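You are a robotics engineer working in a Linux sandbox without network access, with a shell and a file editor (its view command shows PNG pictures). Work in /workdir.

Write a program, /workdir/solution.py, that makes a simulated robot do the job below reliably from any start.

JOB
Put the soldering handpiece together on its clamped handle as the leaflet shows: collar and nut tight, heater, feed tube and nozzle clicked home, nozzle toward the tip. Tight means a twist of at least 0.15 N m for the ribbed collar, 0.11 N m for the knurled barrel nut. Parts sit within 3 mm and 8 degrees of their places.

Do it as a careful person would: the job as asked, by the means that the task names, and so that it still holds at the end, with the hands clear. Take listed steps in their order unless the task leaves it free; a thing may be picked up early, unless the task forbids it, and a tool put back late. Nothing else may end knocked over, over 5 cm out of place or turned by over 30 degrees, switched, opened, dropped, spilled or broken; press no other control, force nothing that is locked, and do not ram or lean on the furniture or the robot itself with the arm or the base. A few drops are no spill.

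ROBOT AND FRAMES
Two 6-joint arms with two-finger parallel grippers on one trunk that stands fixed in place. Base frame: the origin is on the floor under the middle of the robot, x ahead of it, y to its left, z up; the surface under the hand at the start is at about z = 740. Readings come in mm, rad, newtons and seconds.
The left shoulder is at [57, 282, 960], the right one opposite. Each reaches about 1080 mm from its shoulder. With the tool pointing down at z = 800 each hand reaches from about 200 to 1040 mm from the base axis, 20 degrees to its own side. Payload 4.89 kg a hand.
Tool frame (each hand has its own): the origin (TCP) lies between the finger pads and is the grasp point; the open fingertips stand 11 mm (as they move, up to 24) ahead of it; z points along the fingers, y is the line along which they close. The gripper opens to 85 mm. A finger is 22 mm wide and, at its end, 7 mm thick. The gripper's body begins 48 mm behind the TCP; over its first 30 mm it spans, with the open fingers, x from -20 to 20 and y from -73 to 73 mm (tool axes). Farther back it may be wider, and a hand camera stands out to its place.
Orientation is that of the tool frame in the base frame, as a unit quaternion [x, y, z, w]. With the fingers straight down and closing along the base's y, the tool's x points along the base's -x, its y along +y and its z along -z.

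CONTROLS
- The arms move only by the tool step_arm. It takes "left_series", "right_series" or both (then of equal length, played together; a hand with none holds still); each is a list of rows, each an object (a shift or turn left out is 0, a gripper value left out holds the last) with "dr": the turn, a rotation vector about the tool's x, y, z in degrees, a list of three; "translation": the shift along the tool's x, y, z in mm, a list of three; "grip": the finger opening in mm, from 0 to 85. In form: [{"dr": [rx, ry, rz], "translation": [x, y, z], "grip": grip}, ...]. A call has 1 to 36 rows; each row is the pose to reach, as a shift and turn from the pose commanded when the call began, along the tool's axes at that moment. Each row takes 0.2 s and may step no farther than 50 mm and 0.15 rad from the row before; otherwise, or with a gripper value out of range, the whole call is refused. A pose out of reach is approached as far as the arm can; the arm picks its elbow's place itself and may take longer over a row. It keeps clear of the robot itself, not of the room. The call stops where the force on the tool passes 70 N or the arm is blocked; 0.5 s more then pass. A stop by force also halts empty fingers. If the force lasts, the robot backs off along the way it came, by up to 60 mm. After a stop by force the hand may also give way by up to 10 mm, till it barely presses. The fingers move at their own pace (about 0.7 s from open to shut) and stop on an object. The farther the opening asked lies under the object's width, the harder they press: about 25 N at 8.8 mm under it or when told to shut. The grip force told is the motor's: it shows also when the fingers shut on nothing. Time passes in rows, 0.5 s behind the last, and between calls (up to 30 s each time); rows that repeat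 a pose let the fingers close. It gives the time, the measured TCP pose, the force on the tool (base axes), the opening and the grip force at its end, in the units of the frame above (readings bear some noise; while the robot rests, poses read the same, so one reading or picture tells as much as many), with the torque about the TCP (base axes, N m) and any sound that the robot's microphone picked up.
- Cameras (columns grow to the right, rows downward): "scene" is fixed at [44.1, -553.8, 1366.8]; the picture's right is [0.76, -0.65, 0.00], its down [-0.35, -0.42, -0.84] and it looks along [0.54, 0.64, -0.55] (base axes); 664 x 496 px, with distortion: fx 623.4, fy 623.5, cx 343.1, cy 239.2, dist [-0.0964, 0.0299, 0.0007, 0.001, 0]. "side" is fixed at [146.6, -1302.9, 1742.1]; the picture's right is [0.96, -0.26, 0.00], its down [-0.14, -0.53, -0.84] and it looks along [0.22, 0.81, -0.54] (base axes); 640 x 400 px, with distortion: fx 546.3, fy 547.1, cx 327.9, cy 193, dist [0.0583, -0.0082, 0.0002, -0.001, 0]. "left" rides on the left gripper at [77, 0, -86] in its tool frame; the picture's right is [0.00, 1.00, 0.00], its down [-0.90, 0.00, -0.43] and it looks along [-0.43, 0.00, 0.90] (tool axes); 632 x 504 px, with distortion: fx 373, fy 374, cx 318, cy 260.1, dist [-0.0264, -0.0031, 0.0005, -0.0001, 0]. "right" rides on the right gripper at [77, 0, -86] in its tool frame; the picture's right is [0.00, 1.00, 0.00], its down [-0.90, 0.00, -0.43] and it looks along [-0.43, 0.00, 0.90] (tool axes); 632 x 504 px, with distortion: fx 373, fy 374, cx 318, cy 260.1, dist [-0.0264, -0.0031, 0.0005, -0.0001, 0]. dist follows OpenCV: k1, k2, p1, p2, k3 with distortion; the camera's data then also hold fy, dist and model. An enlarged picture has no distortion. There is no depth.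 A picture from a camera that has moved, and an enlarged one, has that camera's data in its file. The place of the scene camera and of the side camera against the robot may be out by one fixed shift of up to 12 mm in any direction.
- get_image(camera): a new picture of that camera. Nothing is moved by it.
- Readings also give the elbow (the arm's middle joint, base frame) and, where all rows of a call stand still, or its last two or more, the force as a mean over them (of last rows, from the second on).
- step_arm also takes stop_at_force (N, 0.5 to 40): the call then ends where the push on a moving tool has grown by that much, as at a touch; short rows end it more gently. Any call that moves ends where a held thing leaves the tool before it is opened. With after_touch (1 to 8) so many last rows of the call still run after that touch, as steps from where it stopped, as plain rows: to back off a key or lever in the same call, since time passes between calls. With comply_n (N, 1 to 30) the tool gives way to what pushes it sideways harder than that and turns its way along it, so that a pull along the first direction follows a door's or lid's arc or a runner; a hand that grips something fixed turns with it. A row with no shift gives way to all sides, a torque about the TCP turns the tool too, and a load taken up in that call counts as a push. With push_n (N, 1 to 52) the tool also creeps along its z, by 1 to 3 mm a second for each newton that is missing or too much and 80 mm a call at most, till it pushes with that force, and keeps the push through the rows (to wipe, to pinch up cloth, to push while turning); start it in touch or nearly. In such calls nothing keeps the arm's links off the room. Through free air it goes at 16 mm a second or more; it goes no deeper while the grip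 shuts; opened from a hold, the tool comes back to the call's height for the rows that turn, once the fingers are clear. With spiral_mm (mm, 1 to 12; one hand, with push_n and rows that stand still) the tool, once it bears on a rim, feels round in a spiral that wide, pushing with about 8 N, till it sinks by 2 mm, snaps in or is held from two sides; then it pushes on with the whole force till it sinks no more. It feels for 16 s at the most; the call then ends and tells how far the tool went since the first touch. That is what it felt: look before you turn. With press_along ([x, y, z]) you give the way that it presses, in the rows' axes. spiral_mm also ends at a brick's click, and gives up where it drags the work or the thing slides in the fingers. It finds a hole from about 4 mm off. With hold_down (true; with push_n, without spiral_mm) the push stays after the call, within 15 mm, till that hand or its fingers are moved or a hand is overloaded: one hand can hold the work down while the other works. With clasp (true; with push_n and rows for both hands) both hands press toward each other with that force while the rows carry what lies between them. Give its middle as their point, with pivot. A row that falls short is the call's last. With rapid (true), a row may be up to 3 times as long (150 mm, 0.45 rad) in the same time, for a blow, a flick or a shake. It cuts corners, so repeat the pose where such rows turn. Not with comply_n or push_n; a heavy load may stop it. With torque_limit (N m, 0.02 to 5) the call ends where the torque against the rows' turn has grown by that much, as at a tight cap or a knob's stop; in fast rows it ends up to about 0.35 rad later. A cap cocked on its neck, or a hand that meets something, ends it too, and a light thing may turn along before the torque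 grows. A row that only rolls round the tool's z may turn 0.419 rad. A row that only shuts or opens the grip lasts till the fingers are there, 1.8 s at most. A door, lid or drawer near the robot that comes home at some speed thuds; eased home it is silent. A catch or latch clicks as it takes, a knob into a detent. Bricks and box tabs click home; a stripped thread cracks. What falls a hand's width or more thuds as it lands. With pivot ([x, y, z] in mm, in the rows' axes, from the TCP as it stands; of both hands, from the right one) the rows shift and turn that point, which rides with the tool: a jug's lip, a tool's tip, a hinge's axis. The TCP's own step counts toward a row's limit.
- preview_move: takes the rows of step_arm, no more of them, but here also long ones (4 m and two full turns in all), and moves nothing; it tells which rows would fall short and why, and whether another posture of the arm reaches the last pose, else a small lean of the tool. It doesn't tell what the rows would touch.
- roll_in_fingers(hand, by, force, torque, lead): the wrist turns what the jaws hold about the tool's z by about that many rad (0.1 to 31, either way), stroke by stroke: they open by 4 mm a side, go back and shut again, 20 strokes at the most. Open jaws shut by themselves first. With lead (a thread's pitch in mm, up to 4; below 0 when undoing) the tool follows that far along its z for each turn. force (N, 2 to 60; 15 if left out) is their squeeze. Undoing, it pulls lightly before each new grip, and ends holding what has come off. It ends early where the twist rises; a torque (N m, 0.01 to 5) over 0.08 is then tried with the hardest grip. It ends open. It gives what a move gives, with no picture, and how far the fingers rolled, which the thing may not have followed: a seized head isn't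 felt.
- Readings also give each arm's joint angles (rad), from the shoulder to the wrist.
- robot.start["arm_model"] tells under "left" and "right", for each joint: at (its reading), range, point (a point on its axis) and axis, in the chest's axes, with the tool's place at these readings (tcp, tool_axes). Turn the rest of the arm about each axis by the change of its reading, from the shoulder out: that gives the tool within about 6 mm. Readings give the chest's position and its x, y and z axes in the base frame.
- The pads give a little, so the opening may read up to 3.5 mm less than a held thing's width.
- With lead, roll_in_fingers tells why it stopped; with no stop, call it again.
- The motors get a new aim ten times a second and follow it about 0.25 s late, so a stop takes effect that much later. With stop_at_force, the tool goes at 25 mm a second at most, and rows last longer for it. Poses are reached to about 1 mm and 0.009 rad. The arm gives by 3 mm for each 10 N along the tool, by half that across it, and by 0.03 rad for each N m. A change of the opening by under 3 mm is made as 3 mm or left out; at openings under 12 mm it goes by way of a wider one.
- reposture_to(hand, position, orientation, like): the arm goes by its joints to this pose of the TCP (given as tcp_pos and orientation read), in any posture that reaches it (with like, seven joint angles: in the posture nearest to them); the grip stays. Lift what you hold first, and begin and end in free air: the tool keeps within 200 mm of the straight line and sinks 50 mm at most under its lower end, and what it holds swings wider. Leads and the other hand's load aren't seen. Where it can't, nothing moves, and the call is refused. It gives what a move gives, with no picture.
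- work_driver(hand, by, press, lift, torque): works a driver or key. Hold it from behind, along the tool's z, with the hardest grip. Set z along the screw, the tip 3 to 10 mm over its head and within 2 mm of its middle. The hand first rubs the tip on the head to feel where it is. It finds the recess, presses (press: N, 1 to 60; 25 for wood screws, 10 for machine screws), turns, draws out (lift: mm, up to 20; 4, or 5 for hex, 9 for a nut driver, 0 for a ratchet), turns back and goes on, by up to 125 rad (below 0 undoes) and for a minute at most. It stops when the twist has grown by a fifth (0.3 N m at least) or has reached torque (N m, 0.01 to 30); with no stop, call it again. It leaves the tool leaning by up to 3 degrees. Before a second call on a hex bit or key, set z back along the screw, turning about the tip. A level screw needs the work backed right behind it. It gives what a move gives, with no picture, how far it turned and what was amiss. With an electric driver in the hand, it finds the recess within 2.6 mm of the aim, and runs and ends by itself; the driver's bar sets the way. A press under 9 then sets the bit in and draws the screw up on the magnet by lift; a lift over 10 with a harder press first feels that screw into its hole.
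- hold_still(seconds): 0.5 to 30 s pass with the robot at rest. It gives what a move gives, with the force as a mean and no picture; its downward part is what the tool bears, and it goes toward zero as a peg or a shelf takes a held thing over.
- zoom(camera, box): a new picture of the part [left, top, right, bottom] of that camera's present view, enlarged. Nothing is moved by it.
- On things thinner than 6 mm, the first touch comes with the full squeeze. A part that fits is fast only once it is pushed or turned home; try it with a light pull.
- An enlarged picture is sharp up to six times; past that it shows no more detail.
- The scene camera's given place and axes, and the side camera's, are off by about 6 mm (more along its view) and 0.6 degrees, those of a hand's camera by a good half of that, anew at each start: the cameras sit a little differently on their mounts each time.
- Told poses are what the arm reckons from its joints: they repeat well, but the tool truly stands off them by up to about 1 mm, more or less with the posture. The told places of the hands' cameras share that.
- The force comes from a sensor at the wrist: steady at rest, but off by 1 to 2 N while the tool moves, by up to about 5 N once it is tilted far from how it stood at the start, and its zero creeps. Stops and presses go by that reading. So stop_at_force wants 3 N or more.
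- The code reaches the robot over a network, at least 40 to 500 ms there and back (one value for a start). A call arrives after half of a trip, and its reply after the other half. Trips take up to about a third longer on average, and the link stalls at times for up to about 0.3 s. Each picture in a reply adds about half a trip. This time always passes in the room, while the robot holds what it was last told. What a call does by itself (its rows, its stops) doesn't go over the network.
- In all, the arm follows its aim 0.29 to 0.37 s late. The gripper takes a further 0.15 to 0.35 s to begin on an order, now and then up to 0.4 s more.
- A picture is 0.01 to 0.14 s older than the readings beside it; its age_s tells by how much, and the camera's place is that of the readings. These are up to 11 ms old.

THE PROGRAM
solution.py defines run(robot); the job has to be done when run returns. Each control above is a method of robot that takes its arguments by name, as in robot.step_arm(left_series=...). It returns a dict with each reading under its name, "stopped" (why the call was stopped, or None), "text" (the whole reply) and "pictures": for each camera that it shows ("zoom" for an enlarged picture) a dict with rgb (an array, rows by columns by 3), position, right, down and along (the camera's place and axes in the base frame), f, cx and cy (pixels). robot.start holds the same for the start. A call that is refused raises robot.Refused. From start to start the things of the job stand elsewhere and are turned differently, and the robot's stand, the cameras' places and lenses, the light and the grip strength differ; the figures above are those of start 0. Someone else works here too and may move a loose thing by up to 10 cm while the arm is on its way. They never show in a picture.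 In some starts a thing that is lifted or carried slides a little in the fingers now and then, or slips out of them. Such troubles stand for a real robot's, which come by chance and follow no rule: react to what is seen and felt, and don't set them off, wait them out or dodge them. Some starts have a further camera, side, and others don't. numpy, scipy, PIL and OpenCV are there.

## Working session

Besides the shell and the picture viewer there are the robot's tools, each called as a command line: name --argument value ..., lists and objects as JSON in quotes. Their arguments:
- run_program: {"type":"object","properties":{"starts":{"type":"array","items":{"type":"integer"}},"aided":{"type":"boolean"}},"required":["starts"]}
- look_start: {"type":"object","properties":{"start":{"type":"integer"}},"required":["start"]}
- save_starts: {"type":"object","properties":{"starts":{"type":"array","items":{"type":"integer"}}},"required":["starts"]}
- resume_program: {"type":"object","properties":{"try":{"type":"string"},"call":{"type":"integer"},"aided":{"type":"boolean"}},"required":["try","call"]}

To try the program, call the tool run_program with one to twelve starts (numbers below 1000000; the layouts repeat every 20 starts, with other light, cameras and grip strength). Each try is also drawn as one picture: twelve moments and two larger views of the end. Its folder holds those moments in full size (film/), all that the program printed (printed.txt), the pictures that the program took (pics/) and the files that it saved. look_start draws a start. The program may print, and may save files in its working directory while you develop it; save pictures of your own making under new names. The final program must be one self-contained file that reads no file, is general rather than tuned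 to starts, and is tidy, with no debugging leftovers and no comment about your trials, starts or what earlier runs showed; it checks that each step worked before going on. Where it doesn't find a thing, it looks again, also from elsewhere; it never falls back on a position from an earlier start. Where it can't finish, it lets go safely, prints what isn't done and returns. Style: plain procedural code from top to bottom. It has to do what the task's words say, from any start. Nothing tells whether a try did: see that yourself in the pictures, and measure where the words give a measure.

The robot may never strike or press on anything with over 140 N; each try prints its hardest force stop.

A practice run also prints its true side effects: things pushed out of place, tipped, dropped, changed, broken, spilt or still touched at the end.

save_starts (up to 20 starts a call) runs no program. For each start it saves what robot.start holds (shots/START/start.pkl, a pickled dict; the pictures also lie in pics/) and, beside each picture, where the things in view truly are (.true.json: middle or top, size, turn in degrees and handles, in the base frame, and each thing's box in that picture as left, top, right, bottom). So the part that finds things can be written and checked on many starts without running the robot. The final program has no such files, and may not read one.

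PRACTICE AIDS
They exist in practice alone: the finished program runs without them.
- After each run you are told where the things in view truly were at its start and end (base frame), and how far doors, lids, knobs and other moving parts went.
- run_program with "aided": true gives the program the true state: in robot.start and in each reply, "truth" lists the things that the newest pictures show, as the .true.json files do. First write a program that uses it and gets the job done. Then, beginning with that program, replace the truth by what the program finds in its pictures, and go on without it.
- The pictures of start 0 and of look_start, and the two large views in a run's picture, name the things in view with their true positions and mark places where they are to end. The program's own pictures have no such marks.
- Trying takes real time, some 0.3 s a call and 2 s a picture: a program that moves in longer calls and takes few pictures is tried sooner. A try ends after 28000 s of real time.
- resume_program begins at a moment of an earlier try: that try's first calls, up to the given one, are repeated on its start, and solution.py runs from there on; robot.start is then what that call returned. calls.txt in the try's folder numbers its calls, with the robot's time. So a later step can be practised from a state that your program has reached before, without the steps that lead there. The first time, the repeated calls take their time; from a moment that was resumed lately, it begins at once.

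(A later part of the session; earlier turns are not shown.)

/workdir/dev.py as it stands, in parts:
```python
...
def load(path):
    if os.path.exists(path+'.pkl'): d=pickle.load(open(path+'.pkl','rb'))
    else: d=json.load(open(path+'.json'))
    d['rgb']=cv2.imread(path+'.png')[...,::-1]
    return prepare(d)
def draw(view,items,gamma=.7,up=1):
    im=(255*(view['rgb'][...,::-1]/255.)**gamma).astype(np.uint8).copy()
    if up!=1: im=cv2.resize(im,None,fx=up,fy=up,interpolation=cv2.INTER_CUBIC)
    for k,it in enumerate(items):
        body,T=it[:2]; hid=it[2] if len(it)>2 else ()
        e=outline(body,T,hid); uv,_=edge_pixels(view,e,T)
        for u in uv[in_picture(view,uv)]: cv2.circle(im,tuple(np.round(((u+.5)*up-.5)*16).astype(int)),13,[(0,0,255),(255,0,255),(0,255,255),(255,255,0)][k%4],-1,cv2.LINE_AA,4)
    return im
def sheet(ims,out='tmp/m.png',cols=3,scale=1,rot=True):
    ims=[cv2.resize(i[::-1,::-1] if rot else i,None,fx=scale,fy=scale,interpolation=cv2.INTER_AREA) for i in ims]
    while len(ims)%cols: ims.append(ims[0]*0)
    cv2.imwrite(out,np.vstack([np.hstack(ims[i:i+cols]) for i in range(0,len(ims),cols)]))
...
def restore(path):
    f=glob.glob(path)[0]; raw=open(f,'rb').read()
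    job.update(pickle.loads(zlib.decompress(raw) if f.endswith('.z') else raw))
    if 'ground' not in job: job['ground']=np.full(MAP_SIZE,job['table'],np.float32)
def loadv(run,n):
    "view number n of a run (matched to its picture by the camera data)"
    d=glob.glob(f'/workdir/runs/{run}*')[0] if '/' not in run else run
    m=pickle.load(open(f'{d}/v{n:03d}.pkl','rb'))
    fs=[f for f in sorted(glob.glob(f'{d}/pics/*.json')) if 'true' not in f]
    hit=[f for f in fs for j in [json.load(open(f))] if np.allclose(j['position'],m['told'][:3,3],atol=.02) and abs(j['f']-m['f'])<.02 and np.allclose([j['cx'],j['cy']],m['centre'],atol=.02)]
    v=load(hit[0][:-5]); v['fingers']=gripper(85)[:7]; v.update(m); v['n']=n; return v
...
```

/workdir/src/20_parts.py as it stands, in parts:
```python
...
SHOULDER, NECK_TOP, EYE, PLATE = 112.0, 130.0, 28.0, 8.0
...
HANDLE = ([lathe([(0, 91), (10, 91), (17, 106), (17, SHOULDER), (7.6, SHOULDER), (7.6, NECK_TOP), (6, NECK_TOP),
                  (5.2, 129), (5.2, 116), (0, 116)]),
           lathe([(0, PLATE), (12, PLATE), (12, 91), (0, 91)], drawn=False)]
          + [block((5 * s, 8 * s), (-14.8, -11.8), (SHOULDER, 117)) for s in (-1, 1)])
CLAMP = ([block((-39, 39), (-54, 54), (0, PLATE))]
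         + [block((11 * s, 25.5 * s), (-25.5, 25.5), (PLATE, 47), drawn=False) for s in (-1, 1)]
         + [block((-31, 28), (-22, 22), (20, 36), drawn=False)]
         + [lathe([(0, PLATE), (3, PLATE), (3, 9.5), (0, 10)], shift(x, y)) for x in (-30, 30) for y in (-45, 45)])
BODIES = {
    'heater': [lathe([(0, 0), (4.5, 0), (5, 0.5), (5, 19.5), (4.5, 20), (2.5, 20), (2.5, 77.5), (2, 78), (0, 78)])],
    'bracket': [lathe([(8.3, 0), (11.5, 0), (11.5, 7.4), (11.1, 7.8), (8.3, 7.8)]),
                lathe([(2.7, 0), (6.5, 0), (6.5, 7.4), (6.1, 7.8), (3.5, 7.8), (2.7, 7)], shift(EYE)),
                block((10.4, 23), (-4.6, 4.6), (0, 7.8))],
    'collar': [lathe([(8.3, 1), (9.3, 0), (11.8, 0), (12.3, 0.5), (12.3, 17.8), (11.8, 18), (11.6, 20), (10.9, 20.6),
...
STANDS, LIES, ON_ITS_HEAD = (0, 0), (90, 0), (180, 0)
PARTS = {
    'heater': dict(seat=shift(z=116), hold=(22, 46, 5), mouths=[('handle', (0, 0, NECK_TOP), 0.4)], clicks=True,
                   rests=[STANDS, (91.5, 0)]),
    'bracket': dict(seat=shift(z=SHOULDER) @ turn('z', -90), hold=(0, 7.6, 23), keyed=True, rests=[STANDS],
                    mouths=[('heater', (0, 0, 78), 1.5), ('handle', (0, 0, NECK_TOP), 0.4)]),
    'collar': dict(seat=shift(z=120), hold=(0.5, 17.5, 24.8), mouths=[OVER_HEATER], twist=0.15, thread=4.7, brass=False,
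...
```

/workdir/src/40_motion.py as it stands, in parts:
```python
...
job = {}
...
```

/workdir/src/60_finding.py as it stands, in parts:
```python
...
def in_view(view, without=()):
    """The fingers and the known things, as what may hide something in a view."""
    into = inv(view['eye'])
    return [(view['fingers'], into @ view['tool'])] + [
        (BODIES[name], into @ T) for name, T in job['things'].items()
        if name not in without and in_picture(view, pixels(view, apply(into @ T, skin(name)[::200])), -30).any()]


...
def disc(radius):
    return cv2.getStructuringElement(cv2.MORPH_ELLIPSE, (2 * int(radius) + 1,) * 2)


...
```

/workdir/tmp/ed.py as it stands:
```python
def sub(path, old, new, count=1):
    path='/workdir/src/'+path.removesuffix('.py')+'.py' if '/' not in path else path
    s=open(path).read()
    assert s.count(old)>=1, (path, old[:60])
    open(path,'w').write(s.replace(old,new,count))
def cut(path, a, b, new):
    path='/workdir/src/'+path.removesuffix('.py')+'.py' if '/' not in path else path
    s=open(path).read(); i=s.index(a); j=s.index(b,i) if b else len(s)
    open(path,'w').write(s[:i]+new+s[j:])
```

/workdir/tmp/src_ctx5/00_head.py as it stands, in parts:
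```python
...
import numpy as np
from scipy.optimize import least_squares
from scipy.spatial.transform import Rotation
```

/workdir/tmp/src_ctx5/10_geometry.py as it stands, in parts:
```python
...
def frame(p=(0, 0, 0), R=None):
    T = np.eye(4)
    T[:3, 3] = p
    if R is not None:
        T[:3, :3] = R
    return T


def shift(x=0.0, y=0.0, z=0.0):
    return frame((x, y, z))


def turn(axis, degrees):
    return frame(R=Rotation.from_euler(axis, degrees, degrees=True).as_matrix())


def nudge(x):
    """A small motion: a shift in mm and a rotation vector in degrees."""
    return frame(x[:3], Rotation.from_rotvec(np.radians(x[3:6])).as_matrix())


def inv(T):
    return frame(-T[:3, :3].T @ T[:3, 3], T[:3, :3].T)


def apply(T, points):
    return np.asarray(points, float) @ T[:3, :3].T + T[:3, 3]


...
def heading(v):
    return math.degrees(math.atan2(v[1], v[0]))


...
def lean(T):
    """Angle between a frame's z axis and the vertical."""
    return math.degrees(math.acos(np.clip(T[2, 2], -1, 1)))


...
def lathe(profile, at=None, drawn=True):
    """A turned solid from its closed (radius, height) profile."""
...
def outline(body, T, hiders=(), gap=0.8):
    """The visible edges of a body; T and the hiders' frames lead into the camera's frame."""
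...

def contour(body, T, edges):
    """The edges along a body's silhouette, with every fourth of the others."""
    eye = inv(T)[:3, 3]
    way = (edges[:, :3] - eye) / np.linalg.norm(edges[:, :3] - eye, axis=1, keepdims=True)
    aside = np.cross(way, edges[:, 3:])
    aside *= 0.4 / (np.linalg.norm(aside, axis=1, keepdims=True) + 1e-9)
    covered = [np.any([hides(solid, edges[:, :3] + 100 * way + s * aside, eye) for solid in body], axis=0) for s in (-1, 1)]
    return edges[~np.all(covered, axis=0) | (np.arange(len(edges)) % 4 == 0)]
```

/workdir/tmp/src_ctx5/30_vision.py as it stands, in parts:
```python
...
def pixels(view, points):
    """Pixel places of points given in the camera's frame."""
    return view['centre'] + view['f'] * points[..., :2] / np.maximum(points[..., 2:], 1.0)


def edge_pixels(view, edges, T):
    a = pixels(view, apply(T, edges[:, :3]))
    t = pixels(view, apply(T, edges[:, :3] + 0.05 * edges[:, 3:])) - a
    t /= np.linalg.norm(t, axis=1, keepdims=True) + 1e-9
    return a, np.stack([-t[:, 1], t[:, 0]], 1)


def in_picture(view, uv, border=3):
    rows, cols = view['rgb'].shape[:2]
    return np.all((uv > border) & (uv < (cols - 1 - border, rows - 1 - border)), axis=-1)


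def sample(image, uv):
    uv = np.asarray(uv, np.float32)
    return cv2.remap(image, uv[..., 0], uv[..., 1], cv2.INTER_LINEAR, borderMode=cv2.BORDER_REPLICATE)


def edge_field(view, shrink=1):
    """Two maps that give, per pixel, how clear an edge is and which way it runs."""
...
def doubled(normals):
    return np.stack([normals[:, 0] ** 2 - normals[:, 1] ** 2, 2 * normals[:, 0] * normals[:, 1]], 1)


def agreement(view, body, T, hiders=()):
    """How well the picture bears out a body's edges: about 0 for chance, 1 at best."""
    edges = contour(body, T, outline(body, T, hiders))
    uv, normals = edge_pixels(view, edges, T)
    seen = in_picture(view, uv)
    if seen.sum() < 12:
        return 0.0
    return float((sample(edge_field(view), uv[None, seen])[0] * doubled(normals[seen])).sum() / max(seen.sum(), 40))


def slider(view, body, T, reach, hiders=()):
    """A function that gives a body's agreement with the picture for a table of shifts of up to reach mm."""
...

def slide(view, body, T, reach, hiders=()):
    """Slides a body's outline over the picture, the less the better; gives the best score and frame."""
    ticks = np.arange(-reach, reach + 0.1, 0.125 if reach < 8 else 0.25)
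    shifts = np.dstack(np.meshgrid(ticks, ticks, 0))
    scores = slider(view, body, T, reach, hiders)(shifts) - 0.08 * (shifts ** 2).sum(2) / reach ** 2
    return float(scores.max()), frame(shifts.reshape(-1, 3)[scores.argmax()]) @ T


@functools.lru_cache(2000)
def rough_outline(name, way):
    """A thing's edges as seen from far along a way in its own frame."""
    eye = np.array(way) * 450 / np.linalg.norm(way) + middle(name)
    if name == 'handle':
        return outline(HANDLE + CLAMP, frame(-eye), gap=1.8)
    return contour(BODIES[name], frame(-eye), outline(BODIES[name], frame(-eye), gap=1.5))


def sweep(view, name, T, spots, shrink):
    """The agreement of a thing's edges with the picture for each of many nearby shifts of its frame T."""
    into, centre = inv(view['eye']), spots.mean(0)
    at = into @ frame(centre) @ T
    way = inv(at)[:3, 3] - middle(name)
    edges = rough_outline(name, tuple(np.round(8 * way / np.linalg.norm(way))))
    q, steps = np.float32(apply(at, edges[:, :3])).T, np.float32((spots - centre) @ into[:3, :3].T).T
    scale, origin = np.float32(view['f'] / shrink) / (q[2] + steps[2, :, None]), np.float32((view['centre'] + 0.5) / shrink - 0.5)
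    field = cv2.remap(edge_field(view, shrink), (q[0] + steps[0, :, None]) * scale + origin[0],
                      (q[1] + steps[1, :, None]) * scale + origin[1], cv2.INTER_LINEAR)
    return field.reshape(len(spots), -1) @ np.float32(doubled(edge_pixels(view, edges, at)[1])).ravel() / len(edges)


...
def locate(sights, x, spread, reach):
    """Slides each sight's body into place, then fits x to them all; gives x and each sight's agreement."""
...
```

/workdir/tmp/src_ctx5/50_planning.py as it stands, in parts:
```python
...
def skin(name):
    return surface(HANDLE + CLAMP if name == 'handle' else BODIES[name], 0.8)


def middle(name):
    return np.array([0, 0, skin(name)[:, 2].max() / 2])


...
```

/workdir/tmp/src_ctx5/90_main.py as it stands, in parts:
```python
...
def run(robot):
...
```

View /workdir/tmp/m.png

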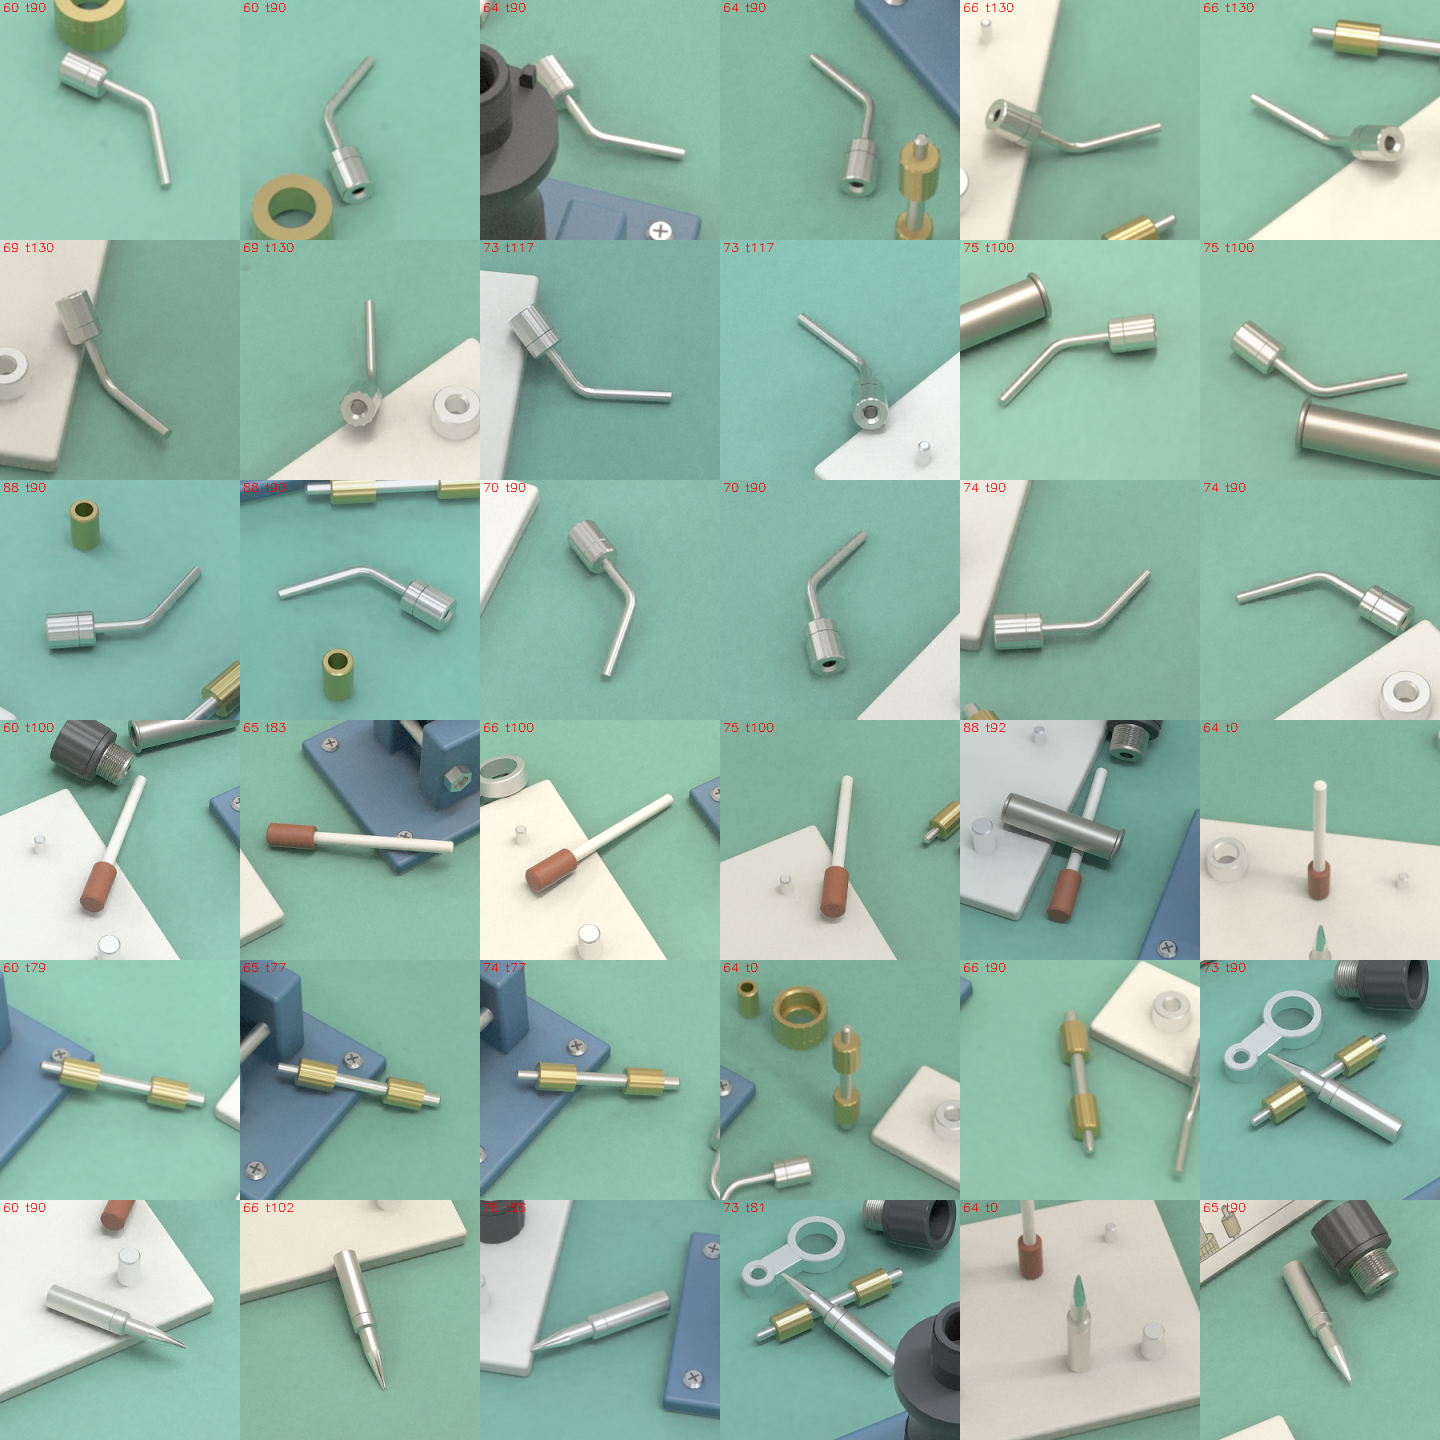

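```bash
cd /workdir && cat > tmp/sc.py <<'E'
def flipped(name, T):
    """A part's frame turned end for end in the same place."""
    return T @ frame(2 * middle(name)) @ turn('x', 180)


def attitudes(name):
    """Turns in which a fallen part may rest, flat or leaning on something."""
    keyed, step = PARTS[name].get('keyed'), 6 if middle(name)[2] > 20 or name == 'bracket' else 12
    for tilt, spin in PARTS[name]['rests']:
        if tilt % 180 == 0:
            yield from (turn('z', yaw) @ turn('y', tilt) for yaw in (range(0, 360, step) if keyed else [0]))
        else:
            for yaw, more in itertools.product(range(0, 360, step), (-11, 0, 11)):
                yield turn('z', yaw) @ turn('y', tilt + more) @ turn('z', spin)


def search(views, name, point):
    """The few frames near a point at which a part's outline lies best on the edges of all views."""
    def tried(R, near, reach):
        T = frame(R=R[:3, :3]) @ frame(-middle(name))
        low = job['table'] - apply(T, skin(name)[::9])[:, 2].min()
        ticks = np.arange(-reach, reach + 0.1, 1.4)
        spots = np.stack(np.meshgrid(near[0] + ticks, near[1] + ticks, low + np.array([0, PLATE])), -1).reshape(-1, 3)
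        scores = np.mean([sweep(view, name, T, spots, SHR) for view in views], axis=0)
        return scores.max(), frame(spots[scores.argmax()]) @ T

    best = []
    for score, T in sorted((tried(R, point, 14) for R in attitudes(name)), key=lambda t: -t[0]):
        if len(best) < 6 and all(np.abs(apply(T, skin(name)[::99]) - apply(U, skin(name)[::99])).max() > 9 for _, U in best):
            best.append((score, T))
    for k, step in itertools.product(range(len(best)), (8, 8, 8, 4, 4, 2)):
        T = best[k][1]
        turns = [T @ turn(axis, a) for axis in 'xyz'[:3 if PARTS[name].get('keyed') else 2] for a in (-step, step)]
        best[k] = max([best[k]] + [tried(R, apply(T, middle(name)), 4.2) for R in turns], key=lambda t: t[0])
    return sorted(best, key=lambda t: -t[0])


def settle(views, name, T):
    """Fits a part's frame in several views, each of which may be a little out; gives its agreement and its sights."""
    centre = frame(apply(T, middle(name)), T[:3, :3])

    def posed(x):
        return centre @ nudge(x[:6]) @ frame(-middle(name))

    sights = [(view, BODIES[name], lambda x, k=k, view=view: shift(*x[6 + 2 * k:8 + 2 * k]) @ inv(view['eye']) @ posed(x),
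               in_view(view, [name])) for k, view in enumerate(views)]
    spread = [2, 2, 2, 4, 4, 5 if PARTS[name].get('keyed') else 0.01] + [1.0] * 2 * len(views)
    x, scores = locate(sights, np.zeros(len(spread)), spread, 3)
    support = np.zeros(2)
    for view, body, place, hiders in sights:
        for k, U in enumerate((place(x), flipped(name, place(x)))):
            uv, normals = edge_pixels(view, outline(body, U, hiders, 0.4), U)
            support[k] += ((sample(edge_field(view), uv[None])[0] * doubled(normals)).sum(1) - 0.3).sum()
    return np.mean(scores), posed(x), support, x, sights
SHR = 5
E
cat > tmp/r3.py <<'E'
exec(open('/workdir/dev.py').read()); exec(open('/workdir/tmp/sc.py').read())
import sys
PARTS['bracket']['rests']=[STANDS,ON_ITS_HEAD,(90,79.7),(90,-79.7)]
PARTS['nozzle']['rests']=[STANDS,(90,80),(90,-80),(125,110),(125,-110)]
BODIES['bracket'][0]=lathe([(8.3,0.6),(8.9,0),(11.1,0),(11.5,0.4),(11.5,7.4),(11.1,7.8),(8.3,7.8)])
for n in ('spacer',): PARTS[n]['rests'].append(ON_ITS_HEAD)
rng=np.random.default_rng(0)
for name in sys.argv[1].split(','):
  ims=[]
  for s in sys.argv[2:] or '60 64 65 66 67 69 70 71 73 74 75 88'.split():
    d=f'runs/020_start{s}'; r=pickle.load(open(d+'/record.pkl','rb')); t=r['truth'][name]
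    if name not in r['close']: continue
    restore(d+'/s*_dropped*'); job['things']={'handle':job['things']['handle']}
    views=[loadv(d,n) for n in r['close'][name]]
    t0=time.process_time(); found=search(views,name,np.array(t['centre'])+rng.uniform(-7,7,3)); t1=time.process_time()
    fits=sorted([settle(views,name,T) for _,T in found[:4]],key=lambda f:-f[0])
    sc,T,sup,x,sights=fits[0]
    pts=apply(T,skin(name)); lo,hi=skin(name).min(0),skin(name).max(0); c=apply(T,(lo+hi)/2)
    print(name,s,'true tilt',t['tilt'],'| tilt %.0f'%lean(T),'err',c-t['centre'],'low %.1f'%(pts[:,2].min()-job['table']),'coarse',np.array([f[0] for f in found[:3]]),'fit',np.array([f[0] for f in fits]),[round(lean(f[1])) for f in fits],'sup',sup.round(0),'%.0f+%.0fs'%(t1-t0,time.process_time()-t1),flush=True)
    ims.append(draw(views[1],[(sights[1][1],sights[1][2](x),sights[1][3])]))
  sheet(ims,f'tmp/m_{name}.png',cols=4,scale=.7)
E
(./py tmp/r3.py bracket,tube > tmp/o1.txt 2>&1 &  ./py tmp/r3.py nozzle > tmp/o2.txt 2>&1; wait); cat tmp/o1.txt tmp/o2.txt
```

```text
bracket 60 true tilt 0 | tilt 0 err [-0.19 -1.29 -0.29] low -0.5 coarse [0.77 0.77 0.77] fit [0.89 0.87 0.87 0.64] [0, 178, 178, 179] sup [1857. 1825.] 14+2s
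bracket 64 true tilt 0 | tilt 0 err [-0.1   0.57 -0.56] low -0.5 coarse [0.7  0.68 0.55] fit [0.85 0.81 0.59 0.59] [0, 179, 179, 179] sup [1722. 1602.] 7+2s
bracket 65 true tilt 180 | tilt 180 err [-0.09 -0.85 -0.01] low 0.3 coarse [0.62 0.62 0.61] fit [0.91 0.91 0.86 0.65] [180, 180, 1, 180] sup [1899. 1665.] 6+1s
bracket 66 true tilt 23 | tilt 23 err [-0.12 -1.34  1.54] low 0.3 coarse [0.63 0.61 0.6 ] fit [0.87 0.8  0.8  0.28] [23, 158, 157, 129] sup [1772. 1430.] 6+1s
bracket 67 true tilt 180 | tilt 180 err [-0.89  0.76  0.17] low 0.2 coarse [0.77 0.77 0.77] fit [0.91 0.91 0.91 0.88] [180, 180, 180, 1] sup [1915. 1686.] 6+1s
bracket 69 true tilt 0 | tilt 0 err [0.14 1.38 0.31] low -0.2 coarse [0.7  0.68 0.54] fit [0.87 0.81 0.6  0.57] [0, 178, 180, 179] sup [1819. 1660.] 6+1s
bracket 70 true tilt 90 | tilt 90 err [ 0.2  -0.24  0.96] low 0.1 coarse [0.45 0.44 0.41] fit [0.76 0.71 0.31 0.31] [90, 91, 9, 171] sup [1344. 1121.] 6+1s
bracket 71 true tilt 180 | tilt 180 err [-0.79  2.26  0.47] low 0.5 coarse [0.74 0.74 0.7 ] fit [0.85 0.85 0.79 0.64] [180, 180, 1, 180] sup [1691. 1380.] 5+1s
bracket 73 true tilt 0 | tilt 0 err [-0.71  1.29  1.5 ] low 1.1 coarse [0.72 0.69 0.53] fit [0.87 0.81 0.59 0.57] [0, 179, 179, 179] sup [1811. 1594.] 5+1s
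bracket 74 true tilt 180 | tilt 180 err [-0.1  -0.73 -0.29] low -0.7 coarse [0.53 0.51 0.41] fit [0.86 0.83 0.61 0.45] [180, 1, 180, 180] sup [1775. 1522.] 5+1s
bracket 75 true tilt 90 | tilt 107 err [-2.75  2.05  2.1 ] low 0.6 coarse [0.47 0.46 0.36] fit [0.42 0.41 0.27 0.23] [107, 74, 105, 81] sup [255. 168.] 5+1s
bracket 88 true tilt 0 | tilt 0 err [ 0.82  2.31 -0.14] low -0.3 coarse [0.76 0.75 0.59] fit [0.9  0.85 0.6  0.6 ] [0, 179, 179, 179] sup [1870. 1718.] 6+1s
tube 60 true tilt 79 | tilt 79 err [ 0.36 -1.76 -0.3 ] low -0.0 coarse [0.37 0.37 0.36] fit [0.71 0.7  0.69 0.69] [79, 79, 101, 100] sup [593. 372.] 2+1s
tube 64 true tilt 0 | tilt 0 err [-0.84 -2.46  0.65] low 0.9 coarse [0.31 0.19 0.19] fit [0.53 0.2  0.2  0.19] [0, 74, 69, 110] sup [488. 280.] 1+1s
Traceback (most recent call last):
  File "/workdir/tmp/r3.py", line 16, in <module>
    fits=sorted([settle(views,name,T) for _,T in found[:4]],key=lambda f:-f[0])
                 ~~~~~~^^^^^^^^^^^^^^
  File "<string>", line 53, in settle
  File "/workdir/src/30_vision.py", line 51, in sample
    return cv2.remap(image, uv[..., 0], uv[..., 1], cv2.INTER_LINEAR, borderMode=cv2.BORDER_REPLICATE)
           ~~~~~~~~~^^^^^^^^^^^^^^^^^^^^^^^^^^^^^^^^^^^^^^^^^^^^^^^^^^^^^^^^^^^^^^^^^^^^^^^^^^^^^^^^^^
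cv2.error: OpenCV(4.12.0) /io/opencv/modules/imgproc/src/imgwarp.cpp:1703: error: (-215:Assertion failed) !_map1.empty() in function 'remap'

nozzle 60 true tilt 90 | tilt 90 err [-0.02 -0.92 -0.52] low -0.5 coarse [0.49 0.43 0.38] fit [0.69 0.66 0.43 0.35] [90, 92, 131, 128] sup [ 490. -315.] 11+2s
nozzle 64 true tilt 90 | tilt 87 err [ 1.06 -1.45  1.17] low -0.9 coarse [0.38 0.37 0.36] fit [0.48 0.46 0.45 0.35] [87, 100, 86, 127] sup [ 171. -328.] 5+1s
nozzle 65 true tilt 90 | tilt 90 err [ 1.02 -1.   -1.65] low -1.2 coarse [0.4  0.38 0.36] fit [0.63 0.53 0.5  0.34] [90, 103, 100, 128] sup [ 419. -321.] 4+1s
nozzle 66 true tilt 130 | tilt 111 err [ 2.63 -0.99 -4.02] low -0.4 coarse [0.29 0.26 0.26] fit [0.32 0.28 0.27 0.27] [111, 121, 137, 92] sup [ -35. -430.] 4+1s
nozzle 67 true tilt 90 | tilt 89 err [-0.94  1.22 -1.13] low -1.0 coarse [0.4  0.39 0.39] fit [0.65 0.57 0.56 0.55] [89, 100, 93, 102] sup [ 387. -315.] 4+1s
nozzle 69 true tilt 130 | tilt 108 err [ 2.12  0.18 -4.54] low -0.9 coarse [0.35 0.3  0.3 ] fit [0.3  0.29 0.26 0.25] [108, 125, 100, 111] sup [ -63. -386.] 5+1s
nozzle 70 true tilt 90 | tilt 88 err [-0.5   0.12  0.44] low 0.1 coarse [0.51 0.42 0.41] fit [0.54 0.45 0.44 0.41] [88, 114, 112, 116] sup [ 295. -294.] 4+1s
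nozzle 71 true tilt 90 | tilt 91 err [-0.76  1.36 -1.74] low -1.9 coarse [0.48 0.47 0.47] fit [0.61 0.55 0.55 0.31] [91, 100, 100, 129] sup [ 384. -336.] 4+1s
nozzle 73 true tilt 117 | tilt 118 err [ 1.35  0.   -0.42] low -0.3 coarse [0.43 0.42 0.39] fit [0.64 0.63 0.53 0.41] [118, 117, 124, 102] sup [ 465. -364.] 4+1s
nozzle 74 true tilt 90 | tilt 99 err [ 0.79  1.64 -1.8 ] low -2.9 coarse [0.41 0.36 0.28] fit [0.58 0.53 0.29 0.23] [99, 89, 104, 116] sup [ 325. -320.] 4+1s
nozzle 75 true tilt 100 | tilt 102 err [ 0.59 -0.05 -0.38] low -0.8 coarse [0.47 0.45 0.45] fit [0.66 0.66 0.59 0.58] [102, 99, 94, 95] sup [ 456. -324.] 4+1s
nozzle 88 true tilt 90 | tilt 101 err [ 0.22  0.8  -0.75] low -2.1 coarse [0.38 0.36 0.34] fit [0.56 0.51 0.46 0.31] [101, 90, 108, 114] sup [ 276. -345.] 4+1s
```

```bash
cd /workdir && cat tmp/ed.py && cat > tmp/e4.py <<'E'
exec(open('/workdir/tmp/ed.py').read())
sub('30_vision', '''    uv = np.asarray(uv, np.float32)
    return cv2.remap''', '''    uv = np.asarray(uv, np.float32)
    if not uv.size:
        return np.zeros(uv.shape[:-1] + image.shape[2:], image.dtype)
    return cv2.remap''')
E
grep -n "slider(" src/*.py
```

```text
def sub(path, old, new, count=1):
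    path='/workdir/src/'+path.removesuffix('.py')+'.py' if '/' not in path else path
    s=open(path).read()
    assert s.count(old)>=1, (path, old[:60])
    open(path,'w').write(s.replace(old,new,count))
def cut(path, a, b, new):
    path='/workdir/src/'+path.removesuffix('.py')+'.py' if '/' not in path else path
    s=open(path).read(); i=s.index(a); j=s.index(b,i) if b else len(s)
    open(path,'w').write(s[:i]+new+s[j:])
src/30_vision.py:82:def slider(view, body, T, reach, hiders=()):
src/30_vision.py:105:    scores = slider(view, body, T, reach, hiders)(shifts) - 0.08 * (shifts ** 2).sum(2) / reach ** 2
src/70_handling.py:120:        scores = [slider(view, body, place(x), 12, hiders)(shifts @ view['eye'][:3, :3])
```

```bash
cd /workdir && ./py tmp/e4.py && cat > tmp/e5.py <<'E'
exec(open('/workdir/tmp/ed.py').read())
cut('30_vision', 'def slider(', 'def slide(', '''def slider(view, edges, T, reach, shrink=2, slack=0.0):
    """A function that gives the edges' agreement with the picture, give or take the slack, for a table of shifts in mm."""
    uv, normals = edge_pixels(view, edges, T)
    seen = in_picture(view, uv, 0)
    if seen.sum() < 12:
        return lambda shifts: np.zeros(shifts.shape[:2])
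    centre = apply(T, edges[seen, :3]).mean(0)
    scale = view['f'] / max(centre[2], 30) / shrink
    n = int(reach * scale) + 2
    cells = np.round((uv[seen] + 0.5) / shrink - 0.5).astype(int)
    lo, hi = cells.min(0), cells.max(0)
    stencil = np.zeros((hi[1] - lo[1] + 1, hi[0] - lo[0] + 1, 2), np.float32)
    np.add.at(stencil, (cells[:, 1] - lo[1], cells[:, 0] - lo[0]), doubled(normals[seen]) / max(seen.sum(), 40))
    window = cv2.warpAffine(edge_field(view, shrink), np.float32([[1, 0, n - lo[0]], [0, 1, n - lo[1]]]),
                            (int(hi[0] - lo[0] + 1 + 2 * n), int(hi[1] - lo[1] + 1 + 2 * n)), flags=cv2.INTER_NEAREST)
    scores = cv2.dilate(cv2.matchTemplate(window, stencil, cv2.TM_CCORR), disc(slack * scale))
    return lambda shifts: sample(scores, (pixels(view, centre + shifts) - pixels(view, centre)) / shrink + n)


''')
sub('30_vision', 'scores = slider(view, body, T, reach, hiders)(shifts) - 0.08', 'scores = slider(view, contour(body, T, hiders), T, reach)(shifts) - 0.08')
sub('70_handling', "slider(view, body, place(x), 12, hiders)(shifts", "slider(view, contour(body, place(x), hiders), place(x), 12)(shifts")
sub('10_geometry', '''def contour(body, T, edges):
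    """The edges along a body's silhouette, with every fourth of the others."""
    eye = inv(T)[:3, 3]
''', '''def contour(body, T, hiders=(), gap=0.8):
    """The visible edges along a body's silhouette, with every fourth of the others."""
    edges, eye = outline(body, T, hiders, gap), inv(T)[:3, 3]
''')
sub('30_vision', "edges = contour(body, T, outline(body, T, hiders))", "edges = contour(body, T, hiders)")
sub('30_vision', "contour(BODIES[name], frame(-eye), outline(BODIES[name], frame(-eye), gap=1.5))", "contour(BODIES[name], frame(-eye), gap=1.5)")
cut('30_vision', '@functools.lru_cache(2000)', 'def sweep', '''@functools.lru_cache(4000)
def distant_edges(name, way):
    """A thing's edges as seen from far along a way in its own frame."""
    eye = np.array(way) * 450 / np.linalg.norm(way) + middle(name)
    if name == 'handle':
        return outline(HANDLE + CLAMP, frame(-eye), gap=1.8)
    return contour(BODIES[name], frame(-eye), gap=1.5)


def rough_edges(name, T):
    """Much the same as a thing's contour with T leading into the camera's frame, and quicker to get."""
    way = inv(T)[:3, 3] - middle(name)
    return distant_edges(name, tuple(np.round(8 * way / np.linalg.norm(way))))


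''')
sub('30_vision', '''    way = inv(at)[:3, 3] - middle(name)
    edges = rough_outline(name, tuple(np.round(8 * way / np.linalg.norm(way))))
''', '''    edges = rough_edges(name, at)
''')
E
./py tmp/e5.py; grep -n "contour(" src/*.py
python3 - <<'E'
s=open('/workdir/tmp/sc.py').read()
i=s.index('def search('); j=s.index('def settle(')
s=s[:i]+'''def search(views, name, point):
    """The few frames near a point at which a part's outline lies best on the edges of all views."""
    def tried(R, near, reach, shrink):
        T = frame((*near[:2], 0), R[:3, :3]) @ frame(-middle(name))
        T = shift(z=job['table'] - apply(T, skin(name)[::9])[:, 2].min()) @ T
        ticks = np.linspace(-reach, reach, 25)
        shifts = np.stack(np.meshgrid(ticks, ticks, (0, PLATE)), -1).reshape(25, -1, 3)
        scores = np.mean([slider(view, rough_edges(name, at), at, reach + PLATE, shrink, SLACK)(shifts @ view['eye'][:3, :3])
                          for view in views for at in [inv(view['eye']) @ T]], axis=0)
        return scores.max(), frame(shifts.reshape(-1, 3)[scores.argmax()]) @ T

    best = []
    for score, T in sorted((tried(R, point, 14, SHR) for R in attitudes(name)), key=lambda t: -t[0]):
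        if len(best) < 6 and all(np.abs(apply(T, skin(name)[::99]) - apply(U, skin(name)[::99])).max() > 9 for _, U in best):
            best.append((score, T))
    for k, step in itertools.product(range(len(best)), (8, 8, 4, 4, 2)):
        T, ticks = best[k][1], (0, -step, step)
        turns = itertools.product(ticks, ticks, ticks if PARTS[name].get('keyed') else [0])
        best[k] = max((tried(T @ nudge((0, 0, 0, *a)), apply(T, middle(name)), 5, SHR2) for a in turns), key=lambda t: t[0])
    return sorted(best, key=lambda t: -t[0])


'''+s[j:]
s=s.replace('SHR = 5','SHR, SHR2, SLACK = 4, 3, 1.6')
open('/workdir/tmp/sc.py','w').write(s)
s=open('/workdir/tmp/r3.py').read()
s=s.replace("(125,110),(125,-110)]","(120,120),(120,-120),(130,180)]").replace("'| tilt %.0f'%lean(T),","'| tilt %.0f spin %.0f'%(lean(T),-heading(-T[2,:2])),")
open('/workdir/tmp/r3.py','w').write(s)
E
(./py tmp/r3.py bracket,tube > tmp/o1.txt 2>&1 &  ./py tmp/r3.py nozzle > tmp/o2.txt 2>&1; wait); cat tmp/o1.txt tmp/o2.txt
```

```text
src/10_geometry.py:150:def contour(body, T, hiders=(), gap=0.8):
src/30_vision.py:76:    edges = contour(body, T, hiders)
src/30_vision.py:107:    scores = slider(view, contour(body, T, hiders), T, reach)(shifts) - 0.08 * (shifts ** 2).sum(2) / reach ** 2
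src/30_vision.py:117:    return contour(BODIES[name], frame(-eye), gap=1.5)
src/70_handling.py:120:        scores = [slider(view, contour(body, place(x), hiders), place(x), 12)(shifts @ view['eye'][:3, :3])
Still running in the background as job /tmp/bash_jobs.1000/3fb5979255a7 (pid 7266).
```

```bash
cd /workdir && cat tmp/o1.txt tmp/o2.txt
```

```text
bracket 60 true tilt 0 | tilt 0 spin -83 err [-0.22 -1.26 -0.28] low -0.5 coarse [0.85 0.85 0.63] fit [0.89 0.87 0.62 0.62] [0, 178, 179, 179] sup [1857. 1825.] 42+2s
bracket 64 true tilt 0 | tilt 0 spin 62 err [-0.07  0.52 -0.56] low -0.5 coarse [0.81 0.8  0.61] fit [0.85 0.81 0.58 0.58] [0, 179, 179, 179] sup [1722. 1603.] 40+2s
bracket 65 true tilt 180 | tilt 180 spin 151 err [-0.16 -0.81 -0.02] low 0.3 coarse [0.83 0.8  0.63] fit [0.91 0.86 0.65 0.64] [180, 1, 180, 180] sup [1899. 1665.] 38+1s
bracket 66 true tilt 23 | tilt 23 spin 80 err [-0.08 -1.34  1.53] low 0.3 coarse [0.83 0.82 0.81] fit [0.87 0.8  0.8  0.26] [23, 157, 157, 70] sup [1773. 1428.] 34+1s
bracket 67 true tilt 180 | tilt 180 spin -172 err [-0.94  0.71  0.17] low 0.2 coarse [0.87 0.87 0.86] fit [0.91 0.91 0.91 0.88] [180, 180, 180, 1] sup [1915. 1686.] 34+2s
bracket 69 true tilt 0 | tilt 0 spin 17 err [0.18 1.43 0.31] low -0.2 coarse [0.84 0.84 0.62] fit [0.87 0.82 0.6  0.58] [0, 178, 180, 179] sup [1819. 1659.] 42+2s
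bracket 70 true tilt 90 | tilt 90 spin 80 err [ 0.28 -0.39  0.95] low 0.1 coarse [0.7  0.69 0.47] fit [0.76 0.71 0.45 0.41] [90, 91, 90, 22] sup [1345. 1117.] 43+3s
bracket 71 true tilt 180 | tilt 180 spin -134 err [-0.83  2.25  0.46] low 0.5 coarse [0.82 0.8  0.78] fit [0.85 0.85 0.79 0.63] [180, 180, 1, 180] sup [1692. 1380.] 41+2s
bracket 73 true tilt 0 | tilt 0 spin 107 err [-0.71  1.31  1.42] low 1.0 coarse [0.81 0.81 0.61] fit [0.87 0.81 0.59 0.58] [0, 179, 180, 179] sup [1811. 1595.] 34+1s
bracket 74 true tilt 180 | tilt 180 spin 97 err [-0.11 -0.72 -0.29] low -0.7 coarse [0.66 0.65 0.63] fit [0.86 0.69 0.66 0.45] [180, 180, 1, 180] sup [1775. 1523.] 31+1s
bracket 75 true tilt 90 | tilt 90 spin -80 err [-1.12  0.92  1.57] low 1.1 coarse [0.69 0.69 0.42] fit [0.75 0.71 0.44 0.29] [90, 90, 90, 84] sup [1297. 1006.] 30+1s
bracket 88 true tilt 0 | tilt 0 spin 9 err [ 0.8   2.31 -0.14] low -0.3 coarse [0.86 0.85 0.63] fit [0.9  0.85 0.61 0.6 ] [0, 179, 180, 179] sup [1870. 1718.] 30+1s
tube 60 true tilt 79 | tilt 79 spin -1 err [ 0.31 -1.79 -0.24] low 0.0 coarse [0.5 0.5 0.5] fit [0.71 0.71 0.71 0.69] [79, 79, 79, 100] sup [593. 380.] 13+1s
tube 64 true tilt 0 | tilt 0 spin -144 err [ 0.06 -1.14  0.6 ] low 0.8 coarse [0.56 0.24 0.24] fit [0.75 0.22 0.2  0.19] [0, 71, 106, 113] sup [939. 582.] 12+1s
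tube 65 true tilt 77 | tilt 77 spin 0 err [-0.47 -2.33 -0.14] low 0.7 coarse [0.42 0.4  0.4 ] fit [0.45 0.45 0.45 0.4 ] [77, 77, 77, 103] sup [494. 256.] 12+1s
tube 66 true tilt 90 | tilt 90 spin -0 err [ 0.81  0.62 -0.02] low -1.2 coarse [0.5  0.5  0.49] fit [0.64 0.64 0.61 0.61] [90, 90, 90, 90] sup [592. 330.] 12+1s
tube 67 true tilt 90 | tilt 90 spin -1 err [-0.95  1.93  1.42] low 1.4 coarse [0.59 0.59 0.58] fit [0.7  0.7  0.69 0.64] [90, 90, 90, 90] sup [659. 432.] 12+1s
tube 69 true tilt 90 | tilt 90 spin -0 err [-0.41  0.42  1.96] low 1.2 coarse [0.57 0.55 0.55] fit [0.71 0.71 0.64 0.63] [90, 90, 90, 90] sup [750. 364.] 13+1s
tube 70 true tilt 90 | tilt 90 spin 1 err [-0.74 -0.51  0.83] low 0.3 coarse [0.6 0.6 0.6] fit [0.75 0.74 0.74 0.74] [90, 90, 90, 90] sup [817. 461.] 13+1s
tube 71 true tilt 90 | tilt 90 spin -0 err [-1.62  1.54  1.11] low 0.9 coarse [0.61 0.6  0.6 ] fit [0.7  0.7  0.7  0.65] [90, 90, 90, 90] sup [734. 376.] 14+2s
nozzle 60 true tilt 90 | tilt 90 spin -81 err [-0.08 -1.01 -0.38] low -0.3 coarse [0.62 0.46 0.43] fit [0.69 0.57 0.45 0.35] [90, 98, 133, 137] sup [ 488. -314.] 55+1s
nozzle 64 true tilt 90 | tilt 92 spin 81 err [-0.17 -1.73  1.13] low 0.9 coarse [0.46 0.45 0.42] fit [0.54 0.54 0.43 0.38] [92, 92, 106, 127] sup [ 299. -324.] 56+1s
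nozzle 65 true tilt 90 | tilt 90 spin 80 err [ 0.73 -0.95 -1.41] low -0.9 coarse [0.54 0.53 0.48] fit [0.63 0.63 0.53 0.37] [90, 90, 100, 124] sup [ 432. -330.] 49+1s
nozzle 66 true tilt 130 | tilt 130 spin 168 err [ 1.05  0.81 -1.02] low -2.0 coarse [0.56 0.55 0.54] fit [0.63 0.63 0.62 0.6 ] [130, 130, 130, 129] sup [ 450. -310.] 49+1s
nozzle 67 true tilt 90 | tilt 91 spin 83 err [-0.96  1.13 -0.55] low -0.3 coarse [0.54 0.54 0.49] fit [0.67 0.64 0.61 0.45] [91, 92, 98, 94] sup [ 427. -322.] 59+1s
nozzle 69 true tilt 130 | tilt 130 spin 166 err [ 0.6   2.04 -0.26] low -0.9 coarse [0.61 0.6  0.59] fit [0.72 0.71 0.7  0.53] [130, 130, 131, 129] sup [ 522. -380.] 56+1s
nozzle 70 true tilt 90 | tilt 91 spin -81 err [-0.44  0.71  0.61] low 0.5 coarse [0.56 0.54 0.5 ] fit [0.64 0.63 0.46 0.27] [91, 90, 107, 149] sup [ 415. -312.] 46+1s
nozzle 71 true tilt 90 | tilt 90 spin 81 err [-0.9   1.45 -1.  ] low -0.8 coarse [0.58 0.54 0.4 ] fit [0.65 0.56 0.37 0.29] [90, 97, 126, 109] sup [ 429. -331.] 41+1s
nozzle 73 true tilt 117 | tilt 118 spin 116 err [ 1.33  0.08 -0.38] low -0.3 coarse [0.57 0.55 0.52] fit [0.64 0.61 0.58 0.48] [118, 120, 119, 108] sup [ 468. -365.] 41+1s
nozzle 74 true tilt 90 | tilt 90 spin 82 err [ 0.6   1.5  -1.21] low -1.4 coarse [0.5  0.5  0.47] fit [0.63 0.61 0.58 0.3 ] [90, 97, 95, 149] sup [ 409. -348.] 43+1s
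nozzle 75 true tilt 100 | tilt 100 spin 98 err [0.5  0.15 0.07] low -0.2 coarse [0.57 0.56 0.55] fit [0.68 0.67 0.65 0.63] [100, 100, 100, 104] sup [ 482. -342.] 45+1s
```

```bash
cd /workdir && sleep 45; tail -4 tmp/o1.txt; tail -1 tmp/o2.txt; cat > tmp/r4.py <<'E'
import sys,cProfile,pstats
sys.argv=['x','nozzle','60']
cProfile.run(open('/workdir/tmp/r3.py').read(),'/tmp/prof')
pstats.Stats('/tmp/prof').sort_stats('tottime').print_stats(12)
E
./py tmp/r4.py | tail -22 | cut -c1-150
```

```text
tube 73 true tilt 90 | tilt 90 spin 0 err [-1.33  0.23  2.79] low 2.2 coarse [0.49 0.49 0.45] fit [0.62 0.62 0.55 0.55] [90, 90, 90, 90] sup [557. 198.] 12+1s
tube 74 true tilt 77 | tilt 77 spin 1 err [ 0.63 -0.07 -0.07] low 0.0 coarse [0.4  0.4  0.39] fit [0.48 0.47 0.47 0.47] [77, 77, 77, 77] sup [511. 263.] 11+1s
tube 75 true tilt 90 | tilt 90 spin -1 err [-0.44  0.96  2.79] low 2.6 coarse [0.57 0.57 0.56] fit [0.71 0.71 0.65 0.65] [90, 90, 90, 90] sup [758. 362.] 11+1s
tube 88 true tilt 90 | tilt 90 spin -0 err [-0.22  0.74  1.1 ] low 0.7 coarse [0.5  0.5  0.48] fit [0.69 0.69 0.68 0.63] [90, 90, 90, 90] sup [725. 408.] 11+1s
nozzle 88 true tilt 90 | tilt 91 spin 82 err [ 0.29  0.88 -0.43] low -0.5 coarse [0.51 0.49 0.48] fit [0.66 0.6  0.54 0.34] [91, 97, 102, 147] sup [ 476. -347.] 47+1s
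Fri Dec 25 15:43:16 2026    /tmp/prof

         2395808 function calls (2371877 primitive calls) in 47.963 seconds

   Ordered by: internal time
   List reduced from 2699 to 12 due to restriction <12>

   ncalls  tottime  percall  cumtime  percall filename:lineno(function)
     5322   38.959    0.007   38.959    0.007 {matchTemplate}
     4227    0.811    0.000    1.300    0.000 /workdir/src/10_geometry.py:85(hides)
    79336    0.674    0.000    0.674    0.000 {method 'reduce' of 'numpy.ufunc' objects}
    22826    0.449    0.000    0.449    0.000 /workdir/src/30_vision.py:32(pixels)
     5322    0.439    0.000   41.649    0.008 /workdir/src/30_vision.py:84(slider)
     1770    0.411    0.000   45.957    0.026 <string>:19(tried)
    34032    0.325    0.000    0.337    0.000 /workdir/src/10_geometry.py:30(apply)
     5322    0.307    0.000    0.307    0.000 {warpAffine}
     5322    0.240    0.000    0.240    0.000 {dilate}
     5322    0.215    0.000    0.733    0.000 /workdir/src/30_vision.py:100(<lambda>)
    24093    0.196    0.000    0.396    0.000 /workdir/src/10_geometry.py:26(inv)
```

```bash
cd /workdir && cat > tmp/r5.py <<'E'
import cv2,numpy as np,time
for S,n in ((55,27),(75,22),(200,50),(120,20)):
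    w=np.random.rand(S+2*n,S+2*n-7,2).astype('f'); s=np.random.rand(S,S-7,2).astype('f')
    def T(f):
        t=time.process_time()
        for _ in range(30): r=f()
        return round((time.process_time()-t)/30*1e3,2)
    print(S,n,T(lambda:cv2.matchTemplate(w,s,cv2.TM_CCORR)),T(lambda:sum(cv2.matchTemplate(a,b,cv2.TM_CCORR) for a,b in zip(cv2.split(w),cv2.split(s)))))
print(cv2.getNumThreads())
E
./py tmp/r5.py
```

```text
55 27 10.22 0.5
75 22 11.38 11.8
200 50 26.54 25.27
120 20 12.38 12.87
2
```

```bash
cd /workdir && cat > tmp/r5.py <<'E'
import cv2,numpy as np,time
from scipy.signal import correlate
for S,n in ((55,27),(75,22),(200,50),(120,20)):
    w=np.random.rand(S+2*n,S+2*n-7,2).astype('f'); s=np.random.rand(S,S-7,2).astype('f')
    def T(f):
        t=time.process_time()
        for _ in range(30): r=f()
        return round((time.process_time()-t)/30*1e3,2)
    f=lambda:correlate(w.view(np.complex64)[...,0],s.view(np.complex64)[...,0],'valid','fft').real
    print(S,n,T(f),np.abs(f()-cv2.matchTemplate(w,s,cv2.TM_CCORR)).max(),f().dtype)
E
./py tmp/r5.py
```

```text
55 27 1.64 0.00036621094 float32
75 22 1.98 0.0007324219 float32
200 50 17.16 0.0078125 float32
120 20 3.94 0.001953125 float32
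```

```bash
cd /workdir && cat > tmp/e6.py <<'E'
exec(open('/workdir/tmp/ed.py').read())
cut('30_vision', "    lo, hi = cells.min(0), cells.max(0)\n", "    return lambda shifts: sample(scores", '''    lo = cells.min(0)
    cols, rows = (fft.next_fast_len(int(span) + 1 + 2 * n) for span in np.ptp(cells, axis=0))
    stencil = np.zeros((rows, cols, 2), np.float32)
    np.add.at(stencil, (cells[:, 1] - lo[1], cells[:, 0] - lo[0]), doubled(normals[seen]) / max(seen.sum(), 40))
    window = cv2.warpAffine(edge_field(view, shrink), np.float32([[1, 0, n - lo[0]], [0, 1, n - lo[1]]]), (cols, rows),
                            flags=cv2.INTER_NEAREST)
    window, stencil = (fft.fft2(pair.view(np.complex64)[..., 0]) for pair in (window, stencil))
    scores = cv2.dilate(fft.ifft2(window * stencil.conj()).real[:2 * n + 1, :2 * n + 1].copy(), disc(slack * scale))
''')
sub('00_head', 'from scipy.optimize', 'from scipy import fft\nfrom scipy.optimize')
E
./py tmp/e6.py; ./py tmp/r4.py | head -20 | cut -c1-190
```

```text
nozzle 60 true tilt 90 | tilt 90 spin -81 err [-0.08 -1.01 -0.38] low -0.3 coarse [0.62 0.46 0.43] fit [0.69 0.57 0.45 0.36] [90, 98, 133, 137] sup [ 488. -314.] 8+1s
Fri Dec 25 15:44:07 2026    /tmp/prof

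         3045136 function calls (3019846 primitive calls) in 9.611 seconds

   Ordered by: internal time
   List reduced from 2720 to 12 due to restriction <12>

   ncalls  tottime  percall  cumtime  percall filename:lineno(function)
    15966    1.222    0.000    1.222    0.000 {built-in method scipy.fft._pocketfft.pypocketfft.c2c}
     4227    0.743    0.000    1.191    0.000 /workdir/src/10_geometry.py:85(hides)
    84658    0.588    0.000    0.588    0.000 {method 'reduce' of 'numpy.ufunc' objects}
     5322    0.416    0.000    4.361    0.001 /workdir/src/30_vision.py:84(slider)
    22826    0.379    0.000    0.379    0.000 /workdir/src/30_vision.py:32(pixels)
    34032    0.292    0.000    0.304    0.000 /workdir/src/10_geometry.py:30(apply)
     5322    0.247    0.000    0.247    0.000 {warpAffine}
     1770    0.220    0.000    7.780    0.004 <string>:19(tried)
     5322    0.200    0.000    0.200    0.000 {dilate}
     1268    0.174    0.000    0.693    0.001 /workdir/src/10_geometry.py:111(solid_edges)
```

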